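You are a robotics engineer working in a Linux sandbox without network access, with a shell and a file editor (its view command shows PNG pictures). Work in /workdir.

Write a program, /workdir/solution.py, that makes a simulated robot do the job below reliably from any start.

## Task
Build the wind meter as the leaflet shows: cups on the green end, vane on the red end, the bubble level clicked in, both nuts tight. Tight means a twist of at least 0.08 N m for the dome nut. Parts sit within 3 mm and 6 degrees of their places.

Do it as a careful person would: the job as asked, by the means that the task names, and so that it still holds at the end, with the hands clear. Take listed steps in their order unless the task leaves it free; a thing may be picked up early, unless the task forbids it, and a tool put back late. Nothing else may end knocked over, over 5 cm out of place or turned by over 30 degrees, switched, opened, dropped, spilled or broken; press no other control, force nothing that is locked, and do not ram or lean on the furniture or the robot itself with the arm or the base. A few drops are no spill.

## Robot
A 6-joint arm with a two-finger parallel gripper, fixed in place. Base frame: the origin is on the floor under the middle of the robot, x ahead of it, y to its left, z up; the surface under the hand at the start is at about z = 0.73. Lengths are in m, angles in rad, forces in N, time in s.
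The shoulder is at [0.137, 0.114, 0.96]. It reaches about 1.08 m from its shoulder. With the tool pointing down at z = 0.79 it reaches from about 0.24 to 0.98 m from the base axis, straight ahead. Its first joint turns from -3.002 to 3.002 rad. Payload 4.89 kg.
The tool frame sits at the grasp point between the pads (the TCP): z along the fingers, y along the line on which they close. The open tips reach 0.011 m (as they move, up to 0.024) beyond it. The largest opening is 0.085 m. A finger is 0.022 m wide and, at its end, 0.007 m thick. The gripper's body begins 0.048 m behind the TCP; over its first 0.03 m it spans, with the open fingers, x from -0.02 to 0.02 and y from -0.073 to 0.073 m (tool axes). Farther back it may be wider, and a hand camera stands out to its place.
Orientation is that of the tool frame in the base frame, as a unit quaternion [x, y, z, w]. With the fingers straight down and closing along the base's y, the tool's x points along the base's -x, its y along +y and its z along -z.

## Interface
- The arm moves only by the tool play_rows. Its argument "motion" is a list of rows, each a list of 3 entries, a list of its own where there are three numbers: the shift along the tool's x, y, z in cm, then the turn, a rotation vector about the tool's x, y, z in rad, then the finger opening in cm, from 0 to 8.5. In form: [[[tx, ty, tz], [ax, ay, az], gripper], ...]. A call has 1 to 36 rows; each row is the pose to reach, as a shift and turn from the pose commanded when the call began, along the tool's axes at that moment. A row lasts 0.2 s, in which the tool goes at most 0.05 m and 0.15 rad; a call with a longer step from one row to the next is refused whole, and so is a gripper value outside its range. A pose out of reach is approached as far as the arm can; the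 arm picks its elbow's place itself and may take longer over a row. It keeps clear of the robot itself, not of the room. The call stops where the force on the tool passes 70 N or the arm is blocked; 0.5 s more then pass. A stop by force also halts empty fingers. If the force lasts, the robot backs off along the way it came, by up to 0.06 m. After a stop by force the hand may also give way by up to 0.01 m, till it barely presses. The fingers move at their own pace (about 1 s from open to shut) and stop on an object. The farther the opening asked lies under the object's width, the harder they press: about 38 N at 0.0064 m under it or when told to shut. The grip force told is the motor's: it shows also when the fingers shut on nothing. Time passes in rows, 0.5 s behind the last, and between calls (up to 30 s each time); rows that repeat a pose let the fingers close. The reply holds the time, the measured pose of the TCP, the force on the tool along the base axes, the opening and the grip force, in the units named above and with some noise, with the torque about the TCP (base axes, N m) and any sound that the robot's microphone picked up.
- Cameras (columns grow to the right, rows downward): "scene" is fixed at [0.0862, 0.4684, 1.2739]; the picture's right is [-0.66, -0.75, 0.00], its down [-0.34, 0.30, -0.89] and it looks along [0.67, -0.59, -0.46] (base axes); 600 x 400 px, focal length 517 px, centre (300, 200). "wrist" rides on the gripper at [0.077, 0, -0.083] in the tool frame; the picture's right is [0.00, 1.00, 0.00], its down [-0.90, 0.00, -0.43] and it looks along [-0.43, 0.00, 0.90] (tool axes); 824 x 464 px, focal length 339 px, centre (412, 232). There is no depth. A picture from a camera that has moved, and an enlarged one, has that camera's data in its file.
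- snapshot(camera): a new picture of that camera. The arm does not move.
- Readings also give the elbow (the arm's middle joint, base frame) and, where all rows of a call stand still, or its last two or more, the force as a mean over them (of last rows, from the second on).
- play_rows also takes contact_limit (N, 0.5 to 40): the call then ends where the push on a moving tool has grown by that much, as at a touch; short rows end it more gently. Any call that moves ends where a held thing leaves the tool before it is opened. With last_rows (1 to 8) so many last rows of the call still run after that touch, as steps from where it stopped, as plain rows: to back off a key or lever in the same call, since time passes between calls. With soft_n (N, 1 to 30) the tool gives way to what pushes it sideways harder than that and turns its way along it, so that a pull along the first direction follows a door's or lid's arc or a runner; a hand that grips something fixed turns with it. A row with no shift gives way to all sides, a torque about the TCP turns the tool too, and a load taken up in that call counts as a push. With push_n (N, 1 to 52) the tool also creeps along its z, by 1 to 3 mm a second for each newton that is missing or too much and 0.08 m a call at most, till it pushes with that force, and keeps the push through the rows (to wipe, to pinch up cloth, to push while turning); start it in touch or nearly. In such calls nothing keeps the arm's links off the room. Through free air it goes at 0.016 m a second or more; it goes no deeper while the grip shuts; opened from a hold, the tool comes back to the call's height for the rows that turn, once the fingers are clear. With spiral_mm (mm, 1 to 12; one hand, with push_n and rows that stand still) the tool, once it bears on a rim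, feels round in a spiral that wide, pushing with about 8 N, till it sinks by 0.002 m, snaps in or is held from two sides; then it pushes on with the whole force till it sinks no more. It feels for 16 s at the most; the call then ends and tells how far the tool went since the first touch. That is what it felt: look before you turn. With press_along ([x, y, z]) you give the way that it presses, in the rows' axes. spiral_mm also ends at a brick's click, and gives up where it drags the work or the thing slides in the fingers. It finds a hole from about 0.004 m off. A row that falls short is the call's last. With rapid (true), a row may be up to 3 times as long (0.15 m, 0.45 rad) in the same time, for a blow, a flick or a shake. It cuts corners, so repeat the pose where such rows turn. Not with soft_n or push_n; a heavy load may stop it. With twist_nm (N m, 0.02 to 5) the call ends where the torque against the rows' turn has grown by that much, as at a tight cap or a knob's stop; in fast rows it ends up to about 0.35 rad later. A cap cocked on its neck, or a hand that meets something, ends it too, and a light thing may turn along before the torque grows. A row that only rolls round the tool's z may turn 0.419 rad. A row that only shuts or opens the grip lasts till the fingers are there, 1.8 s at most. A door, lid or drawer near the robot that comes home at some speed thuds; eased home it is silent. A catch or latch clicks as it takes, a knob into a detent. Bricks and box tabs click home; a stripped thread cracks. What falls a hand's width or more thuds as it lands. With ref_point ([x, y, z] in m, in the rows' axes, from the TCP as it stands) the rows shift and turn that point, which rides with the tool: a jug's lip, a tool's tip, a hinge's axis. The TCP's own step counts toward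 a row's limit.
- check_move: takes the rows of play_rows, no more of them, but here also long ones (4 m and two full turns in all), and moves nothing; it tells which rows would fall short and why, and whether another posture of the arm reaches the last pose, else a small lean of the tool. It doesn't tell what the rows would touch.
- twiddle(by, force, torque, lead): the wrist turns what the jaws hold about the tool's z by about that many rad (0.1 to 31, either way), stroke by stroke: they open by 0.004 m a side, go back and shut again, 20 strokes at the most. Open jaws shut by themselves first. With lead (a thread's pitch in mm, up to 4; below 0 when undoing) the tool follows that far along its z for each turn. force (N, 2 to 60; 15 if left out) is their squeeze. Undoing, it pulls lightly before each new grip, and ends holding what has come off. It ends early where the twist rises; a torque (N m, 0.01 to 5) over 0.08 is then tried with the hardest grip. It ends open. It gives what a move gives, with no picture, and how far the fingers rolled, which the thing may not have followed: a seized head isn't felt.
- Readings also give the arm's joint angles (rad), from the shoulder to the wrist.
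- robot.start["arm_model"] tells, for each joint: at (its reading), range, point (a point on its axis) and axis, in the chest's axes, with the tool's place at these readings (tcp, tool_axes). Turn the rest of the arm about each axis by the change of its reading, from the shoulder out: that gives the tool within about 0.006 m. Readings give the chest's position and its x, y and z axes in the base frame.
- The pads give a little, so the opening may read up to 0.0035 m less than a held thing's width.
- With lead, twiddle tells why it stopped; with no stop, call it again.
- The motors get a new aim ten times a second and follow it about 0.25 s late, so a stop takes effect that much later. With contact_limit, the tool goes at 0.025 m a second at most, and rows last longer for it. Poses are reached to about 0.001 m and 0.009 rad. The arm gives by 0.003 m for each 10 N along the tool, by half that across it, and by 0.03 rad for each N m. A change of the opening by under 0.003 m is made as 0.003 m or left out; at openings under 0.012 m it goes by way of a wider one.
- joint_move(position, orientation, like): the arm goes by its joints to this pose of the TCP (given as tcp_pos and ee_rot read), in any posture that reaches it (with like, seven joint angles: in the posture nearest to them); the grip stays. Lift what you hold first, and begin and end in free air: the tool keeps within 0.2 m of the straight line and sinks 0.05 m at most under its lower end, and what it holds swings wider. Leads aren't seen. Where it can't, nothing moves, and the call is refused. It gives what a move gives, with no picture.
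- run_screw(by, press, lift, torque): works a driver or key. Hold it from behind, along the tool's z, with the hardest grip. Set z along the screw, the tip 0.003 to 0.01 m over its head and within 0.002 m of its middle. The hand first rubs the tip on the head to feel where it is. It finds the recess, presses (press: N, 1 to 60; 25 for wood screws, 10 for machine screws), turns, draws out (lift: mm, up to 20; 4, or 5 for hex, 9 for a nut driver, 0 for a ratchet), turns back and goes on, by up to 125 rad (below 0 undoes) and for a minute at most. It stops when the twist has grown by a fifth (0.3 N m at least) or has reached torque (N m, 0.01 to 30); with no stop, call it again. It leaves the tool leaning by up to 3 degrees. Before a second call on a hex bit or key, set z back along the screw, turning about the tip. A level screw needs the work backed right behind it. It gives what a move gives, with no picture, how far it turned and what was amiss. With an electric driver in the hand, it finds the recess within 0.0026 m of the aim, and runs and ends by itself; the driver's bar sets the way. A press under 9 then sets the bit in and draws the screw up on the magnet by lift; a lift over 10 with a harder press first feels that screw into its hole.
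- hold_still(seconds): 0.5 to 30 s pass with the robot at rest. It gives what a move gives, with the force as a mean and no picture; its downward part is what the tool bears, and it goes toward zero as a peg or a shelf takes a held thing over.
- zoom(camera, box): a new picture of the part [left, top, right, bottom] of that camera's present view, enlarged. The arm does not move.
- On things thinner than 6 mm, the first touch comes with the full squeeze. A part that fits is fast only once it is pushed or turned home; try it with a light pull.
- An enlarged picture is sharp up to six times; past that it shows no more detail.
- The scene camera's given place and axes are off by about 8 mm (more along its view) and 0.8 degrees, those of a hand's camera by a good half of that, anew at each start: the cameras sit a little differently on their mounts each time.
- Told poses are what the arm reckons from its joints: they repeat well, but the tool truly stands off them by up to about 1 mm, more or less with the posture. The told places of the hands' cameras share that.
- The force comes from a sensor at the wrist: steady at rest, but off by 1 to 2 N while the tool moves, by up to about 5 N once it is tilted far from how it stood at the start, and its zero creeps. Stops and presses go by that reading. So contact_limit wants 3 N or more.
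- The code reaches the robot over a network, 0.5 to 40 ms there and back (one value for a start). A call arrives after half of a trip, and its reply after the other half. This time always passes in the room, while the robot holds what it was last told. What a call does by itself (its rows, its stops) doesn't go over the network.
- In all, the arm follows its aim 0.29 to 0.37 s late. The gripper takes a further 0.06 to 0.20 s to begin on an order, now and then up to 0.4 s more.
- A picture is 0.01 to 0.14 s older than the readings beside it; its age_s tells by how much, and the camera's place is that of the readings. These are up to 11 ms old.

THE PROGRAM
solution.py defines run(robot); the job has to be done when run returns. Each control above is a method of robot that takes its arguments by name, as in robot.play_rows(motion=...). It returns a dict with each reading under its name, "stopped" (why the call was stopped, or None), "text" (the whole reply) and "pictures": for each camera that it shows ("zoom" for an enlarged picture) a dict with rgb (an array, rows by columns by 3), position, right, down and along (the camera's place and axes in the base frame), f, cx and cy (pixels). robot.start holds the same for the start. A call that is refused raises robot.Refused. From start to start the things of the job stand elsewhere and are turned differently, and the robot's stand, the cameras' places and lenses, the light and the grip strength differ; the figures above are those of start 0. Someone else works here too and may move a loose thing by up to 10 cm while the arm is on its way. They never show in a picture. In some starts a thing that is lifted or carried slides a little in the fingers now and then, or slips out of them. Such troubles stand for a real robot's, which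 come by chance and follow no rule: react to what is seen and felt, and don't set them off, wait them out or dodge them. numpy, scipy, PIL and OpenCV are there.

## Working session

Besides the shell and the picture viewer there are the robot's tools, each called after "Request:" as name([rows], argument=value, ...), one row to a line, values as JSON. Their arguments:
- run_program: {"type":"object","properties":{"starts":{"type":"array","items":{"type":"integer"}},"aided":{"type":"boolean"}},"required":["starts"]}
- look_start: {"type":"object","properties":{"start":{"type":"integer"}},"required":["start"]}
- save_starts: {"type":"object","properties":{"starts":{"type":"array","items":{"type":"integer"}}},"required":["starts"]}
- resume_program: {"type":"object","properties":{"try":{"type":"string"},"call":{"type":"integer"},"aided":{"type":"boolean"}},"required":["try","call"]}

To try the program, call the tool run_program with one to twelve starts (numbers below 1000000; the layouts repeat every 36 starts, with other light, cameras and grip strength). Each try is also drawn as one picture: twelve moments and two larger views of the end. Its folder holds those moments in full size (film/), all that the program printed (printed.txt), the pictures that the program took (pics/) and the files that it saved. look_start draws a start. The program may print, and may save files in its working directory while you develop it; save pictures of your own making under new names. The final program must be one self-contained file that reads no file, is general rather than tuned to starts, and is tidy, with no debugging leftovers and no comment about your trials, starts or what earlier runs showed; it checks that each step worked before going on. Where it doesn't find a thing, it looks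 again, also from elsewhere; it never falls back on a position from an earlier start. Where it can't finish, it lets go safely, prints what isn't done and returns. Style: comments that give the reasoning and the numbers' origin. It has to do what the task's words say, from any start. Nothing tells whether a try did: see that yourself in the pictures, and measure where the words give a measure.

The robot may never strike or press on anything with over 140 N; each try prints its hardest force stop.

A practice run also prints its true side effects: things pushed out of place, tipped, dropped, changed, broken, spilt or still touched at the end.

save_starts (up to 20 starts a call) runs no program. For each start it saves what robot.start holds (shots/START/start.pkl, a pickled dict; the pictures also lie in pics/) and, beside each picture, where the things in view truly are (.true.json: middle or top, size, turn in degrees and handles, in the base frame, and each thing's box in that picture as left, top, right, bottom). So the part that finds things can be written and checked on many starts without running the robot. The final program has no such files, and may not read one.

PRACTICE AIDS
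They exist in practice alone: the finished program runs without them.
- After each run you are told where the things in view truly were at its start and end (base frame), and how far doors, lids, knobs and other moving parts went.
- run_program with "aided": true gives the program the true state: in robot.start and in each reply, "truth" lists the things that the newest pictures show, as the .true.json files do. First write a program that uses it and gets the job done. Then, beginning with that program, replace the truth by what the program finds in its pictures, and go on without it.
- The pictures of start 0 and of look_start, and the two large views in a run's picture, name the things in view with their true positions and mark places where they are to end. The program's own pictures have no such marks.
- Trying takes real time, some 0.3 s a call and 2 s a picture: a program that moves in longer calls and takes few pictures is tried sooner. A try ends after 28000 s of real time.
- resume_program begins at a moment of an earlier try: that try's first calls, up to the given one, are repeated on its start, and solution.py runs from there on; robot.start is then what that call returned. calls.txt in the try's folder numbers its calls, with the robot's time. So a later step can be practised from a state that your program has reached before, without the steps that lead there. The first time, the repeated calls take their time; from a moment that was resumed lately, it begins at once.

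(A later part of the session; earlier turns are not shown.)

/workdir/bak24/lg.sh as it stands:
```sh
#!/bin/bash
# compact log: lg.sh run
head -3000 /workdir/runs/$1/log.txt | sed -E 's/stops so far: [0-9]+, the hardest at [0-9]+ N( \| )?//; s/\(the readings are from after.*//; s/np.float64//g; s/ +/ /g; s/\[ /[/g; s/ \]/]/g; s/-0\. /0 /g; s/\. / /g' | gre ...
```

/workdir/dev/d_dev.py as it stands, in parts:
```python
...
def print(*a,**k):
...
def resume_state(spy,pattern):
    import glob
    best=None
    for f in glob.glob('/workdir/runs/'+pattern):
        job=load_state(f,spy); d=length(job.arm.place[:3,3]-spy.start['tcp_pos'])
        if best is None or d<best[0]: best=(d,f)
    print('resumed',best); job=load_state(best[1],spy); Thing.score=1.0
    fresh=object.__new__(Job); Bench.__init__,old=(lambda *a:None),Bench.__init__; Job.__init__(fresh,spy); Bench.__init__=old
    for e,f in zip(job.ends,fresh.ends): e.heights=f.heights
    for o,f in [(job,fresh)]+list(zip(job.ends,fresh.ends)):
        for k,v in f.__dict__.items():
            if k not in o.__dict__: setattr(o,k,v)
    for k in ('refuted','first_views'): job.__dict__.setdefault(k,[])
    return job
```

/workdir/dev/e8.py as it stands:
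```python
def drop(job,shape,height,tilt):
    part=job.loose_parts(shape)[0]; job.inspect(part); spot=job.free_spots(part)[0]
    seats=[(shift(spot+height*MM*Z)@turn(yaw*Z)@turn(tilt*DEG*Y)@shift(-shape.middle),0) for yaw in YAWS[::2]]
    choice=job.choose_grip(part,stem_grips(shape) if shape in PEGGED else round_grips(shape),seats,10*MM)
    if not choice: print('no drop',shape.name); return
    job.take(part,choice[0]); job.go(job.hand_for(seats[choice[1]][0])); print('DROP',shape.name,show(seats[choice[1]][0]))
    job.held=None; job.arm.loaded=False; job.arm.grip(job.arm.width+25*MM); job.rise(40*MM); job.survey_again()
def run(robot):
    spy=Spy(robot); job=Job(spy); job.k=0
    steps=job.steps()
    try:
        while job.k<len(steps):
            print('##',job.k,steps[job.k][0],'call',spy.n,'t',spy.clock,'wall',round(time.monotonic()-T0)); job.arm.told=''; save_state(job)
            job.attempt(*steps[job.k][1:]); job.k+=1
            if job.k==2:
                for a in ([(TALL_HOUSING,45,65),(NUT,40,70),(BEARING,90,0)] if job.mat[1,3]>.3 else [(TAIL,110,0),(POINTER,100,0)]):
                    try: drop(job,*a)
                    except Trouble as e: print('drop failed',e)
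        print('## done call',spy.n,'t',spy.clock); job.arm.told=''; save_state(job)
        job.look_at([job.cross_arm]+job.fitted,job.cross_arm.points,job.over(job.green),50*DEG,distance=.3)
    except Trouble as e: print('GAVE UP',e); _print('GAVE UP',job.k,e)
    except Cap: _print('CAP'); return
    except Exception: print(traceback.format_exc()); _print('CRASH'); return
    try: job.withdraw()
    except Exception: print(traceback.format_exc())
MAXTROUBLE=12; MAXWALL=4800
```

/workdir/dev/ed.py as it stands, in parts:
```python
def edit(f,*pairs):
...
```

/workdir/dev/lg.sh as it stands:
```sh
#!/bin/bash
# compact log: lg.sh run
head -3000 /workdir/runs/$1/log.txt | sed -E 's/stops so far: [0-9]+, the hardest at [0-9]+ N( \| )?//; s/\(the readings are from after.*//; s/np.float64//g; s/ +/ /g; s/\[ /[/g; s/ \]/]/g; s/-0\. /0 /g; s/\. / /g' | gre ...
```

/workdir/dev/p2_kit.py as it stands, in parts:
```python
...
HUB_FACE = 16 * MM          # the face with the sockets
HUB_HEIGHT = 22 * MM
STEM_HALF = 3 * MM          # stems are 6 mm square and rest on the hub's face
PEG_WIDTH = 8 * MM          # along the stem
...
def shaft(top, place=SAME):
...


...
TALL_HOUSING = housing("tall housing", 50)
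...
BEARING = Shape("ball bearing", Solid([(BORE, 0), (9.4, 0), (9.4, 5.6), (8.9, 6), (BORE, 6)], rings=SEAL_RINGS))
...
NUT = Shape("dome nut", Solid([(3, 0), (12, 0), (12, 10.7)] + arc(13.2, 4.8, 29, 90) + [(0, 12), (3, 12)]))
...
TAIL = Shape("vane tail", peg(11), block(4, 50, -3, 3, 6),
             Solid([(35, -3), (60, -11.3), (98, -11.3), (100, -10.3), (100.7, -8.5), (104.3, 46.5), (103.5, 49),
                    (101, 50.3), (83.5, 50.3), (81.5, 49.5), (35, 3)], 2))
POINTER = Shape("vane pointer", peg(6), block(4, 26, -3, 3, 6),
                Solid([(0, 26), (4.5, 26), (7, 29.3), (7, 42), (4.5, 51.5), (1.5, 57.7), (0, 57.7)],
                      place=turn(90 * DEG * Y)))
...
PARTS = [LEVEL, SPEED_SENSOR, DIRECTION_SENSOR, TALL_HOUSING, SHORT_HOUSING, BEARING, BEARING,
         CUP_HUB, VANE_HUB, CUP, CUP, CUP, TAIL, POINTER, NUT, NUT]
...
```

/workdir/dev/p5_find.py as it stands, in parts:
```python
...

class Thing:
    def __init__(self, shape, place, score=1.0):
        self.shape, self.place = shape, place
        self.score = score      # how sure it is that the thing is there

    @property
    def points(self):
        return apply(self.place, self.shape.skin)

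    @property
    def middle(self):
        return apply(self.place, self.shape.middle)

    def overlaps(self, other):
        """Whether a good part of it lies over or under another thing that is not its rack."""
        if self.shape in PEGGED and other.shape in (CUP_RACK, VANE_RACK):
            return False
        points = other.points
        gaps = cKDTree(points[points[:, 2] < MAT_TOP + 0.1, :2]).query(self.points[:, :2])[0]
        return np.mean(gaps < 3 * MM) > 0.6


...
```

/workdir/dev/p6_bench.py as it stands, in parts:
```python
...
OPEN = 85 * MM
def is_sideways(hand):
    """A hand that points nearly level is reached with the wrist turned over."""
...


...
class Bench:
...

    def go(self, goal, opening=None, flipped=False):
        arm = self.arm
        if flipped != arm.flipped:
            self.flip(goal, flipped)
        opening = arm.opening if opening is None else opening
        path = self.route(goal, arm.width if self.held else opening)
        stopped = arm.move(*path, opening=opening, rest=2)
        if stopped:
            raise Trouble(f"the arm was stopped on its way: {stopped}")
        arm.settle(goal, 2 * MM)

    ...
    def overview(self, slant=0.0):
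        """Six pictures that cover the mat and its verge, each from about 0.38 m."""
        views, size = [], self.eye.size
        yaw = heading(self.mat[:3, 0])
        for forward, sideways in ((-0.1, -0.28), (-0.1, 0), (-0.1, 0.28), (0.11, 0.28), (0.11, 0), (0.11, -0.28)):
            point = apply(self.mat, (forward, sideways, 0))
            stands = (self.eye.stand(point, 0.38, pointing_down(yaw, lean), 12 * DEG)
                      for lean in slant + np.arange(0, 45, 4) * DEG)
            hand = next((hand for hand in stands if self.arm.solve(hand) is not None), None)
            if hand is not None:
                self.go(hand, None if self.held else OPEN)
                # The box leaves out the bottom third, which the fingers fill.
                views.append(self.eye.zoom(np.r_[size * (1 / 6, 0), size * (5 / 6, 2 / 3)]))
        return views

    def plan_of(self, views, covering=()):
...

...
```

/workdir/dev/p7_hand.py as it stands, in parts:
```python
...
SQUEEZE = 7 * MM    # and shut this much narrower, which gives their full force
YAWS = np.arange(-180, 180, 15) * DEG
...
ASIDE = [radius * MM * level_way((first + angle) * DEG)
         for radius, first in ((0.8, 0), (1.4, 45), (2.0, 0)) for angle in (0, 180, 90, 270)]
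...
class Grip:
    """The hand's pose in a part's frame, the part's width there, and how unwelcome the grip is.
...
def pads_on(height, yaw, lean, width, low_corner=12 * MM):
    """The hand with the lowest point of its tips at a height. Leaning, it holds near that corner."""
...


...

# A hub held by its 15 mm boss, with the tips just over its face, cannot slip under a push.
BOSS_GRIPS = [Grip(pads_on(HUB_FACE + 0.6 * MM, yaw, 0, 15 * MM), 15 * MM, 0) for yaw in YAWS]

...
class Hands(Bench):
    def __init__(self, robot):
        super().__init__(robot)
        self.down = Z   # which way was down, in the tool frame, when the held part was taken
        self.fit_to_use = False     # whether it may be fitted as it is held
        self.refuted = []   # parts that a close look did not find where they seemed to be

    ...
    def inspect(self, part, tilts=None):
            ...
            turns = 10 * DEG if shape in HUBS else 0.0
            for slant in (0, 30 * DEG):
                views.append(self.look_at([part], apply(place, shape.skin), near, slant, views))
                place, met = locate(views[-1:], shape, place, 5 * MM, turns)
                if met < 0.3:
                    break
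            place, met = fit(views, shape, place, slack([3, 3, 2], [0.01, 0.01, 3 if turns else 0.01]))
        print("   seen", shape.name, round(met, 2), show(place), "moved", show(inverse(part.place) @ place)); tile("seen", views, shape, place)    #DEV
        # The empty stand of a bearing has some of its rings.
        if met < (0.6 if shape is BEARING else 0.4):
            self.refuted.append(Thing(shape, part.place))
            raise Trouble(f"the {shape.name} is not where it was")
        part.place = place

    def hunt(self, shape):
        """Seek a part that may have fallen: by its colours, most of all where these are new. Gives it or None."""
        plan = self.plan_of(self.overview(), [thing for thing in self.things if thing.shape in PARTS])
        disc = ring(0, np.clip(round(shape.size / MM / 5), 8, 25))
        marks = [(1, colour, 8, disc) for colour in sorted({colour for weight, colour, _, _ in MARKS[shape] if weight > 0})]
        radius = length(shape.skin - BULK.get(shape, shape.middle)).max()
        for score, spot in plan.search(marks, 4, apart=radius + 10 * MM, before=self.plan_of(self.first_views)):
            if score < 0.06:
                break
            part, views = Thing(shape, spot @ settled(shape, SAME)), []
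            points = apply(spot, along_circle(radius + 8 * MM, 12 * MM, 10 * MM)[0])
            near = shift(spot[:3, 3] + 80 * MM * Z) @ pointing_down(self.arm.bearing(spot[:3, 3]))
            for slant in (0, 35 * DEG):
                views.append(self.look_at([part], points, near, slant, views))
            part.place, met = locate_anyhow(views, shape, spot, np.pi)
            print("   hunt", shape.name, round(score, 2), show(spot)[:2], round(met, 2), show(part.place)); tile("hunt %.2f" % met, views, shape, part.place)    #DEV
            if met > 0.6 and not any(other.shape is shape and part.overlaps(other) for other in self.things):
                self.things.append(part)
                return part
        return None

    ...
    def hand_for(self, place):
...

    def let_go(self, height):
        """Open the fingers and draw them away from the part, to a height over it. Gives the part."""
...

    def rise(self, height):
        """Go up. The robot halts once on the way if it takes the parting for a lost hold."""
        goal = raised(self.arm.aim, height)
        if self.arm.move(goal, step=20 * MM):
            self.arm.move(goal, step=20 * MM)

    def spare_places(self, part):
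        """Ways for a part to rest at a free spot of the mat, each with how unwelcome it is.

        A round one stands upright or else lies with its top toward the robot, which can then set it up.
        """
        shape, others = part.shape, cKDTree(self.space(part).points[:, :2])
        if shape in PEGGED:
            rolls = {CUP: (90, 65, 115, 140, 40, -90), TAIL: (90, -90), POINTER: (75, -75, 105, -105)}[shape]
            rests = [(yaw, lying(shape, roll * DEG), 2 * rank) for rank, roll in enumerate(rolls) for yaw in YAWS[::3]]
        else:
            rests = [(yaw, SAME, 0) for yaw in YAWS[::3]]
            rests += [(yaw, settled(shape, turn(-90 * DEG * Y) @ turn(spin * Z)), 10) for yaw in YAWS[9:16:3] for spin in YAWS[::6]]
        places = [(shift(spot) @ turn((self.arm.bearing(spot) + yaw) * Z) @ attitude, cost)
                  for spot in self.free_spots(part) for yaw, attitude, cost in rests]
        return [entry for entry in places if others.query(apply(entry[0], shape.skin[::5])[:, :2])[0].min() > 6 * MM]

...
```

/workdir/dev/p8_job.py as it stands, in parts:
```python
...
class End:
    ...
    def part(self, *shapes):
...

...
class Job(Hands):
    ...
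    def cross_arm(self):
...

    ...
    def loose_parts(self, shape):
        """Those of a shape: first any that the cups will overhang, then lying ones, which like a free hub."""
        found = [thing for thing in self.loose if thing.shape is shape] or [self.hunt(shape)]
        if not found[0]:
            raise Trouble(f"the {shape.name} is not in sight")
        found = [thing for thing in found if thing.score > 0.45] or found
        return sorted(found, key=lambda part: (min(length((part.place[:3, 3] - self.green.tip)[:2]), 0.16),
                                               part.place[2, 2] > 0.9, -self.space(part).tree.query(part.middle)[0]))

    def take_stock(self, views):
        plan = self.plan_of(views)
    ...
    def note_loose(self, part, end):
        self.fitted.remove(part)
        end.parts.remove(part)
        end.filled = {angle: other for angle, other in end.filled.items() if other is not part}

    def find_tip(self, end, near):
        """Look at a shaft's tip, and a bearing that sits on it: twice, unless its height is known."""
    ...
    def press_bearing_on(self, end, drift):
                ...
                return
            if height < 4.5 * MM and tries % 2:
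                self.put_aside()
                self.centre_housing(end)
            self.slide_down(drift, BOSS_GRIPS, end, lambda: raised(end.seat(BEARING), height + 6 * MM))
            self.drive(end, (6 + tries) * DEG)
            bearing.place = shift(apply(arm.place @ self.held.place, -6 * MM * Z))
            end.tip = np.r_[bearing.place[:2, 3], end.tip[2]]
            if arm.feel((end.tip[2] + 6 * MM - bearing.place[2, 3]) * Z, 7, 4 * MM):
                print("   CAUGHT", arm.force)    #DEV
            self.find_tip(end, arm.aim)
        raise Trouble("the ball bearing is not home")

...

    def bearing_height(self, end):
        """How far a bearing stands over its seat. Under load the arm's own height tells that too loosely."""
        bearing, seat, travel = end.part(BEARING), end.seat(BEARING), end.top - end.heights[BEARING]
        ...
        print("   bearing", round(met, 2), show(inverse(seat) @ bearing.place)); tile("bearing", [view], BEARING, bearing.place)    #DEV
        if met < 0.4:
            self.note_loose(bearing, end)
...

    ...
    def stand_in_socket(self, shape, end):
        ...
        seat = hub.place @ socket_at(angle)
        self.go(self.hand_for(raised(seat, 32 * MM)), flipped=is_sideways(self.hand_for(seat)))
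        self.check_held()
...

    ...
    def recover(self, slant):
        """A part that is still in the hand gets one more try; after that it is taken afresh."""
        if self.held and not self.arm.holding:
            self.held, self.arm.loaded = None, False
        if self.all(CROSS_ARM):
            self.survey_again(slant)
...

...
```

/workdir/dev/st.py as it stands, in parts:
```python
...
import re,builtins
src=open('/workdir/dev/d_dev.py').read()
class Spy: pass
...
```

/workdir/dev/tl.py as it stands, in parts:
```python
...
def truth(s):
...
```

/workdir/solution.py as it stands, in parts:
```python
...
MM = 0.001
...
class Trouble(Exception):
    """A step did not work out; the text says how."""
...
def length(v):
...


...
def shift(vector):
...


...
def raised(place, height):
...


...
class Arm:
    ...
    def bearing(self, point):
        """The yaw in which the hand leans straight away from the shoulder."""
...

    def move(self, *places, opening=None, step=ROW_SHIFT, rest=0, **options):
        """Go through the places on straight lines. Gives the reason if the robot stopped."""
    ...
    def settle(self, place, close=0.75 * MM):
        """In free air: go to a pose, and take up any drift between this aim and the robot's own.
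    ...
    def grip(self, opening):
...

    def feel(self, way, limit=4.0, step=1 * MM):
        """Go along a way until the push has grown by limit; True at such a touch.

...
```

```bash
cd /workdir/dev; ./lg.sh 026_start6 190 | grep -v "push\|eased\|CONTACT" | awk '/^## 1 /{p=1} p' | cut -c1-170 | head -130
```

```text
## 1 bring the cross arm within reach call 41 t 92.8 wall 114
 seen tall housing 0.72 [150.8 625.7 737.5 44.6 0 0.] moved [0 0.3 -0.5 0 0 0.]
 grip 9.6 [0 0 48.8 -165 0 -180.] 4
 took 26.7 [-0.44 0.05 0.57] [0.3 0 -0.2 -0.1 -0.2 0.1]
 gripped 0.75 [0.4 0.2 0.2 0 0 -0.]
DROP tall housing [374.4 441.7 772.5 -60 65 0.]
 again 15 of 16 [('bubble le', (0.42)), ('dome nut', (0.41))]
 seen dome nut 0.9 [293.8 450.3 737.5 44.6 0 0.] moved [0.4 0.5 -0.5 0 0 0.]
 grip 9.5 [0 0 26.5 180 0 180.] 1
 took 24.0 [-0.26 0.07 0.39] [0 0.2 0.1 0 0 0.3]
 gripped 0.81 [0.2 0.1 -0.1 0 0 0.]
drop failed there is no free way for the arm
 seen ball bearing 0.92 [281 571.9 749 44.6 0 -0.] moved [-0.7 0.8 0 0 0 -0.]
 grip 9.6 [0 0 24.2 180 0 180.] 6
 took 18.7 [0.19 -0.03 0.13] [0.1 0.5 0.2 0 0.1 -0.]
 gripped 0.33 [-0.4 -0.4 0 0 0 -0.]
DROP ball bearing [385.4 386.7 825 0 0 0.]
 again 15 of 16 [('bubble le', (0.43)), ('ball bear', (0.4))]
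## 2 click the bubble level in call 101 t 239.7 wall 256
 seen bubble level 0.92 [545.2 197.1 738.3 44.6 0 -0.] moved [-0.3 0.2 0.3 0 0 -0.]
 grip 9.5 [0 0 29.6 135 0 180.] 14
 took 19.5 [-0.3 -0.18 0.16] [0.7 -0.1 0.2 0 0.1 -0.1]
 gripped 0.89 [0.4 0.1 -0.1 0 0 0.]
 tip 0.76 [408.3 607.3 874.3] moved [-0.1 -0.02 0.69]
 tip 0.86 [570.6 444.5 851.4] moved [-0.41 -0.24 -0.21]
 in hand 0.84 [0 0 0 0 0.1 0.] 0.83 [0 0 0.1 0 0.7 0.] 19.5
 [129 play_rows] heard: snap
## 3 put the speed sensor on call 132 t 306.8 wall 305
 seen speed sensor 0.82 [528.6 662.4 737.7 44.6 0 -0.] moved [-0.1 -0.2 -0.3 0 0 -0.]
 grip 6.1 [4.7 -4.7 27.9 135 -30 180.] 14
 took 26.5 [-0.69 -0.46 1.68] [0.3 0.2 0.9 0.1 -0.1 0.1]
 gripped 0.85 [0.3 0.5 -0.1 0 0 0.]
 tip 0.78 [408.3 607.6 874.3] moved [0 0.22 0.01]
 in hand 0.91 [0 0 0.4 0 -0.1 0.] 0.95 [0 0 0.5 0 -2.4 0.] 26.5
 lowered [0.1 0.5 -1.1 0.2 0.2 -0.2] [-0.3 -0.5 1.9]
## 4 put the direction sensor on call 152 t 343.3 wall 345
 seen direction sensor 0.88 [429.6 326.1 737.5 44.6 0 0.] moved [0.1 0.3 -0.5 0 0 0.]
 grip 9.5 [0 0 25.6 150 0 -180.] 13
 took 26.7 [-0.26 0.38 -0.01] [0.4 0.3 0 -0.1 0 0.2]
 gripped 0.87 [0.2 0 0 0 0 0.]
 tip 0.95 [570.9 444.8 851.5] moved [0.28 0.35 0.03]
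 in hand 0.89 [0 0 0 0 0 0.] 0.9 [0 0 -0.1 0 0.8 0.] 26.7
 lowered [0 0.3 52.1 0 0.1 -0.] [-0.2 0.3 0.5]
 rub -2.1 [0 -0.1 0.]
 lowered [0 -0.1 0.2 0 0.1 -0.] [0.1 0.1 0.3]
## 5 put the tall housing on call 174 t 379.7 wall 382
 hunt tall housing 0.87 [399.1 412.8] 0.83 [383.8 427.7 757.8 132.4 82.2 -178.5]
 seen tall housing 0.82 [383.9 427.8 757.6 132.4 82.2 -178.5] moved [0.2 0.1 0 0 0 -0.]
 grip 4.1 [-14.4 0 44.7 180 50 180.] 3
 lay nearer tall housing [383.9 427.8 757.6 132.4 82.2 -178.5] [420.6 351.1 738 -16.2 0 0.] [414.2 392.9 765.7 130.8 -47.8 -179.7]
 took 26.7 [-1.16 -0.78 0.24] [3 -0.8 -0.3 0 0.1 0.3]
 gripped 0.82 [0.4 -0.8 0.4 0 0 0.]
 in hand 0.8 [0.2 0 0.8 0 -0.8 -0.] 0.81 [0.2 0 1 0 -1.1 -0.] 26.7
 seen tall housing 0.66 [419.2 351.6 737.7 -16 -0.3 -0.] moved [-1.6 -0.2 0.3 0 0 0.]
 grip 9.6 [0 0 48.8 -135 0 -180.] 9
 took 26.5 [0.1 -0.17 0.26] [0.3 0.2 0 0.1 -0.3 0.]
 gripped 0.71 [0 0.1 0 0 0 0.]
 tip 0.93 [408 607.4 874.4] moved [-0.3 -0.14 0.01]
 in hand 0.76 [0 0 -0.1 0 -0.4 0.] 0.78 [0.1 0 -0.2 0 -0.6 0.] 26.5
 lowered [-0.1 -0.4 -0.7 -0.2 0.3 -0.1] [0.2 0.3 0.]
## 6 put the short housing on call 229 t 473.7 wall 462
 seen short housing 0.7 [758.9 438.9 737.7 44.6 0 -0.] moved [-0.2 0.2 -0.3 0 0 -0.]
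 grip 9.5 [0 0 25.7 150 0 -180.] 13
 took 37.2 [0.1 0.01 0.21] [-0.5 0.5 1 -0.4 0.5 -0.1]
 gripped 0.7 [0.7 0.2 0 0 0 -0.]
 tip 0.95 [570.6 444.7 851.5] moved [-0.32 -0.16 0.04]
 in hand 0.73 [0 0 0 0 -0.3 0.] 0.76 [0 0 0 0 -0.8 0.] 37.2
 lowered [0.5 -0.3 31.9 0.1 0 -0.2] [0 0.2 0.3]
 rub -2.4 [0 0 0.]
 lowered [0.3 -0.2 0 0.1 0 -0.2] [-0.1 0.4 0.4]
## 7 press the green end's bearing on call 252 t 510.9 wall 502
 seen ball bearing 0.93 [535.6 317.5 748.7 44.6 0 0.] moved [0 0.2 -0.3 0 0 0.]
 grip 9.5 [0 0 24.2 150 0 -180.] 14
 took 18.7 [-0.17 -0.02 0.15] [-0.6 -0.3 -0.4 -0.4 0.1 -0.]
 gripped 0.9 [-0.2 0 0 0 0 0.]
 tip 0.97 [408.4 607.3 874.4] moved [0.4 -0.09 0.]
 in hand 0.96 [0 0 0 0 0 -0.] 0.96 [0 0 0 0 -0.1 -0.] 18.7
 bearing 0.91 [0.4 0 35.9 0 0 -0.]
 seen vane hub 0.68 [689.5 515.3 737.8 15.6 0 -0.] moved [-0.6 0.2 -0.2 -0.1 0 -0.]
 grip 9.6 [0 0 40.9 -165 0 -180.] 11
 took 14.5 [-0.77 -0.27 1.41] [-0.5 0.4 0.2 -0.1 0.3 0.]
 gripped 0.68 [-0.6 0.4 0 -1.2 0 -0.]
 tip 0.9 [408.6 607.1 874.4] moved [0.19 -0.22 0.03]
 in hand 0.54 [0 0.1 0 0 0.1 -0.] 0.58 [0 0.1 0 0 0.2 -0.] 14.5
 lowered [-0.5 0.3 -0.3 -0.1 0.3 0.] [0.4 0.4 0.8]
 stroke False 6.000000000000001 [-0.62 -0.01 4.36]
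 stroke False 6.000000000000001 [0.3 0.71 0.27]
 stroke True 0.0 [0.8 1.11 -4.03]
 tip 0.98 [410.8 608 874.4] moved [0.43 -0.73 0.]
 bearing 0.79 [-0.2 0 0.3 0 0 -0.]
## 8 press the red end's bearing on call 343 t 634.0 wall 856
 in hand 0.52 [0 0 0 0 0.1 -0.] 0.56 [0 0 0 0 0 -0.] 14.5
 seen ball bearing 0.13 [277.6 568.5 747.6 44.6 0 0.] moved [-1.1 1.3 -1.4 0 0 0.]
Trouble: the ball bearing is not where it was
 again 10 of 10 [('dome nut', (0.44)), ('ball bear', (0.34))]
 seen ball bearing 0.16 [535.8 318.2 748 44.6 0 0.] moved [-0.6 0.7 -1 0 0 0.]
Trouble: the ball bearing is not where it was
 again 10 of 10 [('ball bear', (0.29))]
 seen ball bearing 0.15 [272.1 565.9 749.7 44.6 0 0.] moved [5.1 -2.9 0.7 0 0 0.]
Trouble: the ball bearing is not where it was
 again 8 of 10 [('dome nut', (0.31))]
 hunt ball bearing 1.27 [379.1 387.5] 0.92 [380.4 387.7 737.5 8.2 0 0.]
 seen ball bearing 0.85 [380.3 387.6 737.7 8.2 0 -0.] moved [-0.1 -0.1 0.3 0 0 -0.]
 grip 9.5 [0 0 24.2 -165 0 -180.] 10
 took 18.7 [0.04 -0.09 0.72] [0.3 0.2 -0.2 0.1 0 -0.]
 gripped 0.96 [-0.2 0.7 0 0 0 -0.]
 tip 0.99 [566.7 439 851.5] moved [0.35 -0.56 0.04]
 in hand 0.96 [0 0 0 0 0 -0.] 0.96 [0 0 0 0 -0.2 -0.] 18.7
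 bearing 0.78 [0.3 0 35.6 0 0 -0.]
 seen cup hub 0.81 [210.3 541.9 737.9 -14.3 0 -0.] moved [0.1 -0.1 -0.1 -0.1 0 -0.]
 grip 9.6 [0 0 40.9 -105 0 180.] 6
 took 14.5 [-0.18 -0.49 0.41] [0 -0.2 0.1 0 0.2 0.]
 gripped 0.63 [0 0.2 -0.2 0.2 0 0.]
 tip 0.94 [567 439.2 851.6] moved [0.28 0.24 0.08]
 in hand 0.65 [0 0 0.1 0 -0.1 -0.] 0.69 [-0.1 0 0.2 0 -0.2 -0.] 14.5
 lowered [0 -0.3 -0.9 -0.3 0.3 -0.2] [-0.2 -0.4 0.3]
 stroke False 6.000000000000001 [-0.18 -0.23 3.5]
 stroke False 6.000000000000001 [0.72 0.44 -2.26]
 stroke True 0.0 [1.5 1.82 -7.56]
 CAUGHT [1.2 -1.3 -2.7]
Trouble: there is no free way for the arm
Trouble: there is no free way for the arm
Trouble: there is no free way for the arm
GAVE UP there is no free way for the arm
Traceback (most recent call last):
 File "solution.py", line 2561, in run
 try: job.withdraw()
 ~~~~~~~~~~~~^^
 File "solution.py", line 2431, in withdraw
 self.put_aside()
```

```bash
cd /workdir/dev; for r in 026_start8 026_start6 025_start8; do echo == $r; ./lg.sh $r 190 | awk '/^## 8 /{p=1} /^## 9 /{p=0} p' | awk '/stroke/{p=1} p' | grep -v Trouble | head -42; done
```

```text
== 026_start8
 stroke False 6.000000000000001 [0.35 -0.13 5.09]
 push 1.0 [-0.5 0.54 5.11] [0.3 -0.8] 0.0145 ['[-0.18, 0.02, 0.01]']
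 push 0.8 [-1.82 -0.06 10.4] [0.5 -0.9] 0.0145 ['[-0.22, 0.07, 0.01]']
 push 0.7 [-1.69 -2.17 14.26] [0.5 -0.7] 0.0145 ['[-0.3, 0.07, 0.01]']
 push 0.5 [-2.11 -2.88 17.45] [0.4 -0.9] 0.0145 ['[-0.28, 0.04, 0.01]']
 push -2.3 [-3.27 -3.79 17.98] [0.7 -0.5] 0.0145 ['[-0.31, 0.11, 0.03]']
 push -4.9 [-3.46 -4.29 17.21] [0.7 -0.4] 0.0145 ['[-0.31, 0.16, 0.04]']
 eased -4.8 [0.26 -0.1 2.95] [0.7 -0.5] 0.0145
 stroke False 6.000000000000001 [0.75 -0.56 -1.2]
 push 2.0 [-0.49 0.61 6.3] [0.7 -0.6] 0.0139 ['[-0.04, 0.04, 0.04]']
 push 1.7 [-1.05 0.43 9.96] [0.7 -0.9] 0.0139 ['[-0.08, 0.04, 0.04]']
 push 1.1 [-1.13 -2.31 14.56] [0.7 -1.2] 0.0139 ['[-0.15, 0.03, 0.03]']
 push 0.6 [-2.68 -3.8 17.38] [1.3 -1.] 0.0139 ['[-0.18, 0.06, 0.04]']
 push -1.3 [-1.57 -5.03 18.24] [1.4 -0.6] 0.0139 ['[-0.32, 0.0, 0.01]']
 push -2.1 [-1.82 -7.09 21.91] [1.2 -1.8] 0.0139 ['[-0.37, 0.02, 0.0]']
 push -5.7 [-1.07 -6.09 19.77] [1.6 -1.1] 0.0139 ['[-0.53, 0.14, 0.02]']
 eased -4.5 [3.55 1.47 3.82] [1.7 0.3] 0.0139
 eased -4.5 [1.29 1.29 2.8] [1.8 0.2] 0.0139
 stroke True 0.0 [1.85 0.14 -7.8]
 push 23.2 [-0.73 0.85 8.17] [0.59 -0.32] 0.0139 ['[0.0, 0.04, -0.01]']
 push 22.4 [-1.19 -0.5 10.91] [0.79 -1.12] 0.0139 ['[-0.03, 0.04, 0.01]']
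 push 21.9 [-1.31 -3.03 14.84] [0.89 -1.22] 0.0139 ['[-0.22, 0.03, 0.01]']
 push 21.0 [-1.73 -4.49 17.71] [0.89 -1.92] 0.0139 ['[-0.22, 0.07, 0.0]']
 push 19.0 [-1.75 -4.79 17.98] [1.09 -0.62] 0.0139 ['[-0.2, 0.02, 0.0]']
 push 13.8 [-1.83 -5.34 18.12] [1.29 -0.42] 0.0139 ['[-0.18, 0.0, 0.02]']
 push 9.2 [-1.49 -5.66 18.22] [1.59 -0.62] 0.0139 ['[-0.12, -0.06, 0.03]']
 push 6.5 [-0.64 -5.16 18.57] [1.59 -0.72] 0.0139 ['[-0.25, 0.12, 0.02]']
 push 4.4 [-1.26 -5.99 18.98] [1.49 -0.62] 0.0139 ['[-0.22, -0.07, 0.02]']
 push 2.1 [-0.79 -5.87 18.85] [1.69 -1.02] 0.0139 ['[-0.18, 0.06, 0.02]']
 push 0.3 [-1.32 -5.51 19.15] [1.79 -0.92] 0.0139 ['[-0.22, -0.06, 0.03]']
 push -0.9 [0.13 -6.67 22.06] [1.59 -1.22] 0.0139 ['[-0.16, 0.06, 0.0]']
 push -1.1 [-0.81 -8.08 25.46] [1.79 -1.32] 0.0139 ['[-0.14, 0.08, 0.05]']
 push -1.3 [-2.05 -10.36 30.05] [2.09 -1.42] 0.0139 ['[-0.08, 0.13, 0.06]']
 push -1.6 [-2.19 -12.55 34.26] [2.59 -1.52] 0.0139 ['[-0.08, 0.11, 0.07]']
 push -1.4 [-2.85 -15.85 38.48] [3.09 -0.82] 0.0139 ['[-0.06, 0.13, 0.07]']
 eased 0.5 [3.29 1.15 5.98] [1.09 0.28] 0.0139
 eased 0.5 [0.45 0.86 4.77] [1.19 0.28] 0.0139
 [382 play_rows] stopped in row 4: CONTACT
 CAUGHT [-0.7 0.2 -3.]
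GAVE UP there is no free way for the arm
Traceback (most recent call last):
 File "solution.py", line 2561, in run
== 026_start6
 stroke False 6.000000000000001 [-0.18 -0.23 3.5]
 push 0.6 [-0.66 -1.47 5.24] [0.71 -0.12] 0.0145 ['[0.01, -0.01, 0.02]']
 push 0.3 [-0.93 -1.76 10.25] [1.21 -0.42] 0.0145 ['[0.04, 0.0, 0.03]']
 push -0.3 [0.15 -3.65 13.55] [1.41 0.08] 0.0145 ['[-0.01, 0.0, 0.03]']
 push -2.7 [1.13 -2.64 13.55] [1.01 -0.02] 0.0145 ['[0.03, -0.09, 0.0]']
 push -5.1 [0.73 -3.69 13.86] [0.81 0.98] 0.0145 ['[-0.1, -0.11, 0.01]']
 eased -5.0 [0.02 1.61 2.66] [0.71 0.08] 0.0145
 eased -5.0 [-0.41 -1.22 1.14] [0.91 0.58] 0.0145
 stroke False 6.000000000000001 [0.72 0.44 -2.26]
 push 2.0 [-1.31 -1.52 5.98] [0.79 -0.41] 0.0145 ['[-0.02, 0.02, -0.01]']
 push 1.9 [-0.16 -2.3 10.03] [0.79 -0.51] 0.0145 ['[-0.03, 0.03, 0.02]']
 push 0.7 [-0.11 -4.83 13.98] [1.19 0.09] 0.0145 ['[-0.08, -0.01, 0.03]']
 push -0.3 [0.79 -5.93 16.16] [1.49 0.79] 0.0145 ['[-0.12, -0.07, 0.05]']
 push -3.3 [1.8 -6.2 15.39] [1.29 0.99] 0.0145 ['[-0.21, -0.03, 0.03]']
 eased -3.2 [0.85 1.03 0.79] [1.19 0.39] 0.0145
 eased -3.2 [0.17 0.34 0.55] [1.19 0.49] 0.0145
 eased -3.2 [-0.37 -2.49 0.56] [1.39 0.99] 0.0145
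 stroke True 0.0 [1.5 1.82 -7.56]
 push 23.1 [-1.71 -2.07 4.47] [0.81 -0.29] 0.0145 ['[-0.02, 0.07, 0.02]']
 push 22.9 [-0.69 -2.75 8.95] [0.71 -0.39] 0.0145 ['[-0.02, -0.03, 0.03]']
 push 22.6 [-0.73 -4.82 13.22] [1.41 -0.09] 0.0145 ['[-0.12, -0.02, 0.03]']
 push 21.4 [1.88 -5.73 15.08] [1.11 0.11] 0.0145 ['[-0.18, -0.08, 0.02]']
 push 18.1 [2.51 -6.13 15.4] [1.01 0.31] 0.0145 ['[-0.18, -0.11, 0.01]']
 push 13.2 [2.74 -6.14 15.33] [1.11 0.51] 0.0145 ['[-0.18, -0.1, 0.02]']
 push 8.5 [2.66 -5.93 15.85] [0.91 0.41] 0.0145 ['[-0.17, -0.17, 0.01]']
 push 6.1 [3.36 -5.47 15.97] [1.21 0.51] 0.0145 ['[-0.19, -0.1, -0.01]']
 push 3.8 [3.31 -5.45 16.04] [1.01 0.51] 0.0145 ['[-0.21, -0.09, 0.0]']
 push 0.8 [3.1 -6.13 16.53] [1.51 0.71] 0.0145 ['[-0.09, -0.03, 0.01]']
 push -0.8 [2.74 -6.66 16.41] [1.21 0.81] 0.0145 ['[-0.12, -0.05, 0.03]']
 push -0.9 [3.37 -7.73 21.99] [1.41 0.91] 0.0145 ['[-0.11, 0.03, 0.05]']
 push -0.9 [4.65 -11.11 26.13] [1.41 1.21] 0.0145 ['[-0.14, 0.01, 0.05]']
 push -1.1 [6.38 -12.67 31.66] [1.61 1.31] 0.0145 ['[-0.16, 0.07, 0.04]']
 push -1.0 [8.06 -16.48 36.09] [1.61 1.61] 0.0145 ['[-0.16, 0.06, 0.03]']
 eased -0.6 [2.66 1.13 -0.06] [1.01 0.61] 0.0145
 eased -0.6 [0.22 -2.46 -0.01] [1.11 0.91] 0.0145
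 [493 play_rows] stopped in row 4: CONTACT
 CAUGHT [1.2 -1.3 -2.7]
GAVE UP there is no free way for the arm
Traceback (most recent call last):
 File "solution.py", line 2561, in run
 try: job.withdraw()
 ~~~~~~~~~~~~^^
== 025_start8
 stroke False 6.000000000000001 [-0.07 -0.2 4.77]
 push 1.1 [-0.33 1.16 4.28] [0.08 -0.46] 0.0145 ['[-0.18, 0.13, 0.01]']
 push 0.9 [-0.95 1.53 8.9] [0.28 -0.76] 0.0145 ['[-0.14, 0.09, 0.0]']
 push 0.7 [-0.55 -0.37 12.51] [0.58 -0.86] 0.0145 ['[-0.23, 0.09, -0.02]']
 push -0.1 [-1.36 -1.85 14.61] [1.38 -0.56] 0.0139 ['[-0.23, 0.04, -0.01]']
 push -2.0 [-0.49 -3.18 16.46] [0.98 -0.66] 0.0139 ['[-0.31, 0.09, 0.01]']
 push -5.0 [-0.08 -3.45 16.5] [0.68 -0.66] 0.0139 ['[-0.31, 0.11, 0.02]']
 eased -3.9 [1.96 1.31 3.02] [0.48 0.04] 0.0139
 stroke False 6.000000000000001 [0.58 0.06 -0.39]
 push 2.0 [0.03 1.57 5.55] [0.58 -0.06] 0.0139 ['[-0.11, 0.15, 0.02]']
 push 1.4 [-0.49 0.42 10.41] [0.68 -0.76] 0.0139 ['[-0.13, 0.19, 0.05]']
 push 1.0 [-0.18 -1.65 13.9] [0.68 -1.26] 0.0139 ['[-0.23, 0.17, 0.02]']
 push 0.0 [0.51 -3.44 16.78] [0.68 -1.16] 0.0139 ['[-0.27, 0.13, 0.01]']
 push -2.3 [0.03 -4.63 17.74] [0.68 -0.16] 0.0139 ['[-0.26, 0.16, 0.03]']
 push -5.1 [-0.82 -5.02 18.12] [0.88 -0.26] 0.0139 ['[-0.25, 0.13, 0.03]']
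 eased -4.6 [2.9 0.58 3.24] [0.88 0.54] 0.0139
 stroke True 0.0 [0.9 0.58 -7.09]
 push 23.9 [1.58 0.31 6.05] [0.48 -0.09] 0.0139 ['[-0.1, -0.1, -0.01]']
 push 23.5 [-1.23 -0.19 11.04] [0.68 -0.89] 0.0139 ['[-0.03, 0.03, 0.03]']
 push 22.6 [-1.11 -1.98 14.23] [0.78 -1.59] 0.0139 ['[-0.2, -0.02, -0.01]']
 push 22.5 [-1.22 -3.69 16.81] [0.68 -0.79] 0.0139 ['[-0.26, -0.01, 0.0]']
 push 20.7 [-0.63 -4.89 18.8] [0.98 -1.09] 0.0139 ['[-0.38, 0.04, 0.01]']
 push 14.9 [-1.12 -4.99 18.52] [1.28 -0.29] 0.0139 ['[-0.27, 0.08, 0.0]']
 push 10.4 [-1.02 -4.35 18.36] [1.58 -0.59] 0.0139 ['[-0.37, 0.13, 0.01]']
 push 7.6 [0.5 -5.46 19.03] [1.18 -0.09] 0.0139 ['[-0.26, 0.02, 0.01]']
 push 5.1 [-0.51 -5.07 18.44] [1.38 -0.19] 0.0139 ['[-0.16, 0.02, 0.01]']
 push 2.6 [-0.54 -5.26 18.25] [1.28 -0.19] 0.0139 ['[-0.25, 0.13, 0.02]']
 push 0.7 [-0.34 -5 19.32] [1.28 -0.49] 0.0139 ['[-0.36, 0.12, 0.02]']
 push -1.1 [1.04 -6.4 19.6] [0.88 -0.29] 0.0139 ['[-0.25, 0.12, 0.02]']
 push -2.2 [-0.91 -7.55 23.11] [1.28 -0.99] 0.0139 ['[-0.23, 0.1, 0.04]']
 push -2.4 [-1.44 -9.69 27.66] [1.68 -0.99] 0.0139 ['[-0.22, 0.17, 0.04]']
 push -2.5 [-1.33 -11.92 31.49] [2.18 -0.79] 0.0139 ['[-0.15, 0.19, 0.05]']
 push -2.5 [-1.03 -14.19 35.1] [2.38 -0.49] 0.0139 ['[-0.18, 0.19, 0.03]']
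 push -3.0 [-1.65 -15.89 39.29] [2.48 -0.89] 0.0139 ['[-0.12, 0.2, 0.03]']
 eased -1.1 [2.12 2.08 6.97] [0.48 0.51] 0.0139
 tip 0.96 [817.5 -168.1 851.5] moved [-0.14 0.61 0.01]
 bearing 0.8 [0 0.1 0.7 0 0 -0.]
```

View /workdir/runs/026_start8/film.png

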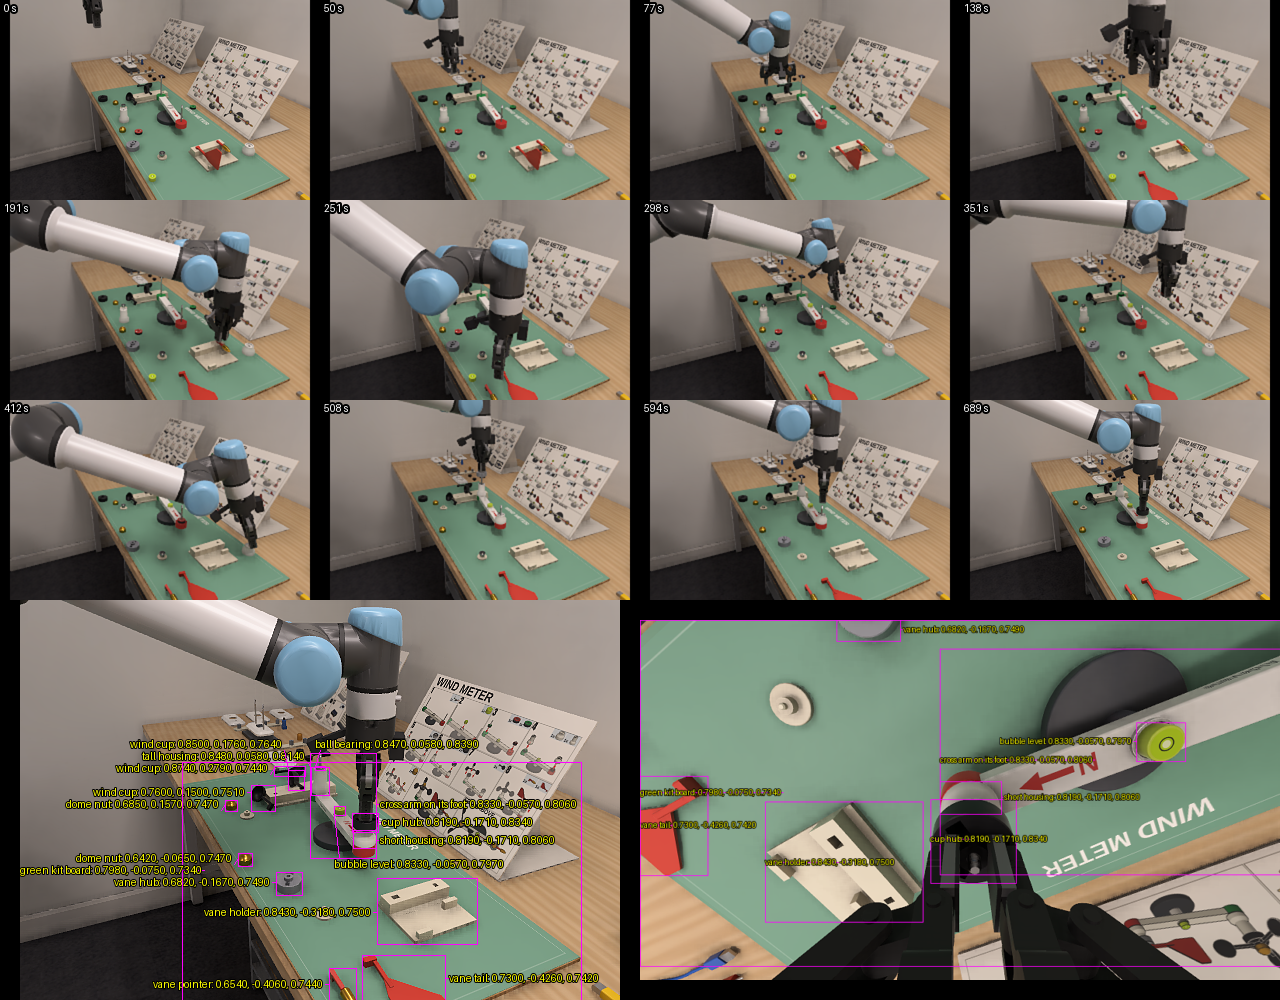

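```bash
cd /workdir/dev; ls -l --time-style=full-iso /workdir/runs/026_start{8,6}/{film.png,state_0.pkl,log.txt,solution.py} | cut -c30-; python - <<'E'
exec(open('ed.py').read())
edit('p8_job.py',
('''            if arm.feel((end.tip[2] + 6 * MM - bearing''','''            self.find_tip(end, arm.aim)
        raise'''),
'''            self.draw_off(end.tip[2] + 6 * MM - bearing.place[2, 3])
''',
'''    def bearing_height(self, end):''',
'''    def draw_off(self, height):
        """Lift the held hub off its shaft.

        The push leaves it strained between the pads, so it would bind, and 3 N would lift the
        cross arm with it. Letting go for a moment sets it square.
        """
        arm, low, count = self.arm, self.arm.aim, int(height / (6 * MM)) + 1
        for aside in [np.zeros(3)] + ASIDE[:4]:
            arm.loaded = False
            arm.grip(BOSS_WIDTH + 5 * MM)
            arm.settle(shift(aside) @ low)
            free = arm.force[2]
            arm.grip(BOSS_WIDTH - SQUEEZE)
            arm.loaded = True
            for _ in range(count):
                self.rise(height / count, rest=2)
                print("      drawn", arm.force, free, arm.width)    #DEV
                if arm.force[2] < free - 2:
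                    break
            else:
                return
            arm.move(low, step=2 * MM)
        self.let_go(height + 10 * MM)
        raise Trouble("a hub binds on the shaft")

    def bearing_height(self, end):''',
('''        found = [thing for thing in self.loose if thing.shape is shape] or''','''        return sorted(found'''),
'''        found = [thing for thing in self.loose if thing.shape is shape]
        sure = [thing for thing in found if thing.score > SURE]
        if not sure and (not found or shape in self.astray):
            sure = self.hunt(shape)
        found = sure or found
        if not found:
            raise Trouble(f"the {shape.name} is not in sight")
''',
'''        if self.held and not self.arm.holding:
''','''        if self.held and not self.arm.holding:
            self.astray.append(self.held.shape)
''',
'''        self.fitted.remove(part)
''','''        self.fitted.remove(part)
        self.astray.append(part.shape)
''')
edit('p7_hand.py',
'''BOSS_GRIPS = [Grip(pads_on(HUB_FACE + 0.6 * MM, yaw, 0, 15 * MM), 15 * MM, 0) for yaw in YAWS]''',
'''BOSS_GRIPS = [Grip(pads_on(HUB_FACE + 0.6 * MM, yaw, 0, BOSS_WIDTH), BOSS_WIDTH, 0) for yaw in YAWS]''',
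'# A hub held by its 15 mm boss','# A hub held by its boss',
'''        self.refuted = []   # parts''','''        self.astray = []    # the shapes of parts that got lost
        self.refuted = []   # parts''',
'''            self.refuted.append(Thing(shape, part.place))
''','''            self.refuted.append(Thing(shape, part.place))
            self.astray.append(shape)
''',
'''        # The empty stand of a bearing has some of its rings.
        if met < (0.6 if shape is BEARING else 0.4):''','''        if met < 0.4:''',
''' Gives it or None."""
        plan = self.plan_of(self.overview(), [thing for thing in self.things if thing.shape in PARTS])
''',''' Lists what it finds."""
        known = [thing for thing in self.things if thing.shape in PARTS and thing.score > SURE]
        plan = self.plan_of(self.overview(), known)
''',
'''part.overlaps(other) for other in self.things):
                self.things.append(part)
                return part
        return None''','''part.overlaps(other) for other in known):
                self.things = [t for t in self.things if t.shape is not shape or t.score > SURE] + [part]
                return [part]
        return []''',
('    def rise(','    def spare_places'),
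'''    def rise(self, height, rest=0):
        """Go up. The robot halts once on the way if it takes the parting for a lost hold."""
        goal = raised(self.arm.aim, height)
        if self.arm.move(goal, step=20 * MM, rest=rest):
            self.arm.move(goal, step=20 * MM, rest=rest)

''')
edit('p2_kit.py','HUB_HEIGHT = 22 * MM\n','BOSS_WIDTH = 15 * MM        # of the boss that stands on that face\n')
edit('p5_find.py','class Thing:','SURE = 0.45     # false finds hardly ever score more\n\n\nclass Thing:')
edit('p6_bench.py','''    def go(self, goal, opening=None, flipped=False):
        arm = self.arm
''','''    def go(self, goal, opening=None, flipped=None):
        arm = self.arm
        flipped = is_sideways(goal) if flipped is None else flipped
''','self.go(hand, None if self.held else OPEN)','self.go(hand, None if self.held else OPEN, flipped=False)')
edit('p8_job.py',", flipped=is_sideways(self.hand_for(seat)))",")")
edit('d_dev.py',"('refuted','first_views')","('refuted','first_views','astray')")
edit('e8.py',"job.held=None; job.arm.loaded","job.astray.append(shape); job.held=None; job.arm.loaded",
"[(TALL_HOUSING,45,65),(NUT,40,70),(BEARING,90,0)] if job.mat[1,3]>.3 else [(TAIL,110,0),(POINTER,100,0)]",
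"DROPS[min(DROPS,key=lambda k:length(job.cross_arm.middle[:2]-k))]",
"MAXTROUBLE=12","DROPS={(.49,.525):[(NUT,45,60)],(.835,-.056):[(TAIL,110,0),(POINTER,100,0)],(.768,-.075):[]}\nMAXTROUBLE=12")
E
grep -n HUB_HEIGHT p*.py; python - <<'E'
exec(open('/workdir/dev/tl.py').read())
for s in range(18): print(s,[(t['centre'][:2],t['yaw']) for t in truth(s) if 'cross' in t['name']],end=' ')
E
```

```text
393 1970-01-01 00:00:00.000000000 +0000 /workdir/runs/026_start6/film.png
454 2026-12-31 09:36:58.576706447 +0000 /workdir/runs/026_start6/log.txt
728 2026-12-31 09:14:27.040037419 +0000 /workdir/runs/026_start6/solution.py
962 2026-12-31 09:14:27.828545322 +0000 /workdir/runs/026_start6/state_0.pkl
618 1970-01-01 00:00:00.000000000 +0000 /workdir/runs/026_start8/film.png
832 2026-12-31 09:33:51.216699599 +0000 /workdir/runs/026_start8/log.txt
728 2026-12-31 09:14:27.280096825 +0000 /workdir/runs/026_start8/solution.py
962 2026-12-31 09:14:28.085173547 +0000 /workdir/runs/026_start8/state_0.pkl
0 [([0.768, -0.125], -90.0)] 1 [([0.818, -0.025], -90.0)] 2 [([0.718, -0.075], -90.0)] 3 [([0.91, 0.012], -55.0)] 4 [([0.768, 0.025], -90.0)] 5 [([0.813, -0.176], -90.0)] 6 [([0.49, 0.525], -45.0)] 7 [([0.818, -0.075], -90.0)] 8 [([0.835, -0.056], -99.0)] 9 [([0.379, -0.638], -136.0)] 10 [([0.868, -0.025], -90.0)] 11 [([0.768, -0.125], -90.0)] 12 [([0.908, -0.006], 126.0)] 13 [([0.718, -0.025], -90.0)] 14 [([0.818, -0.025], -90.0)] 15 [([0.762, 0.059], 90.0)] 16 [([0.768, -0.075], -90.0)] 17 [([0.817, -0.098], -51.0)] 
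```

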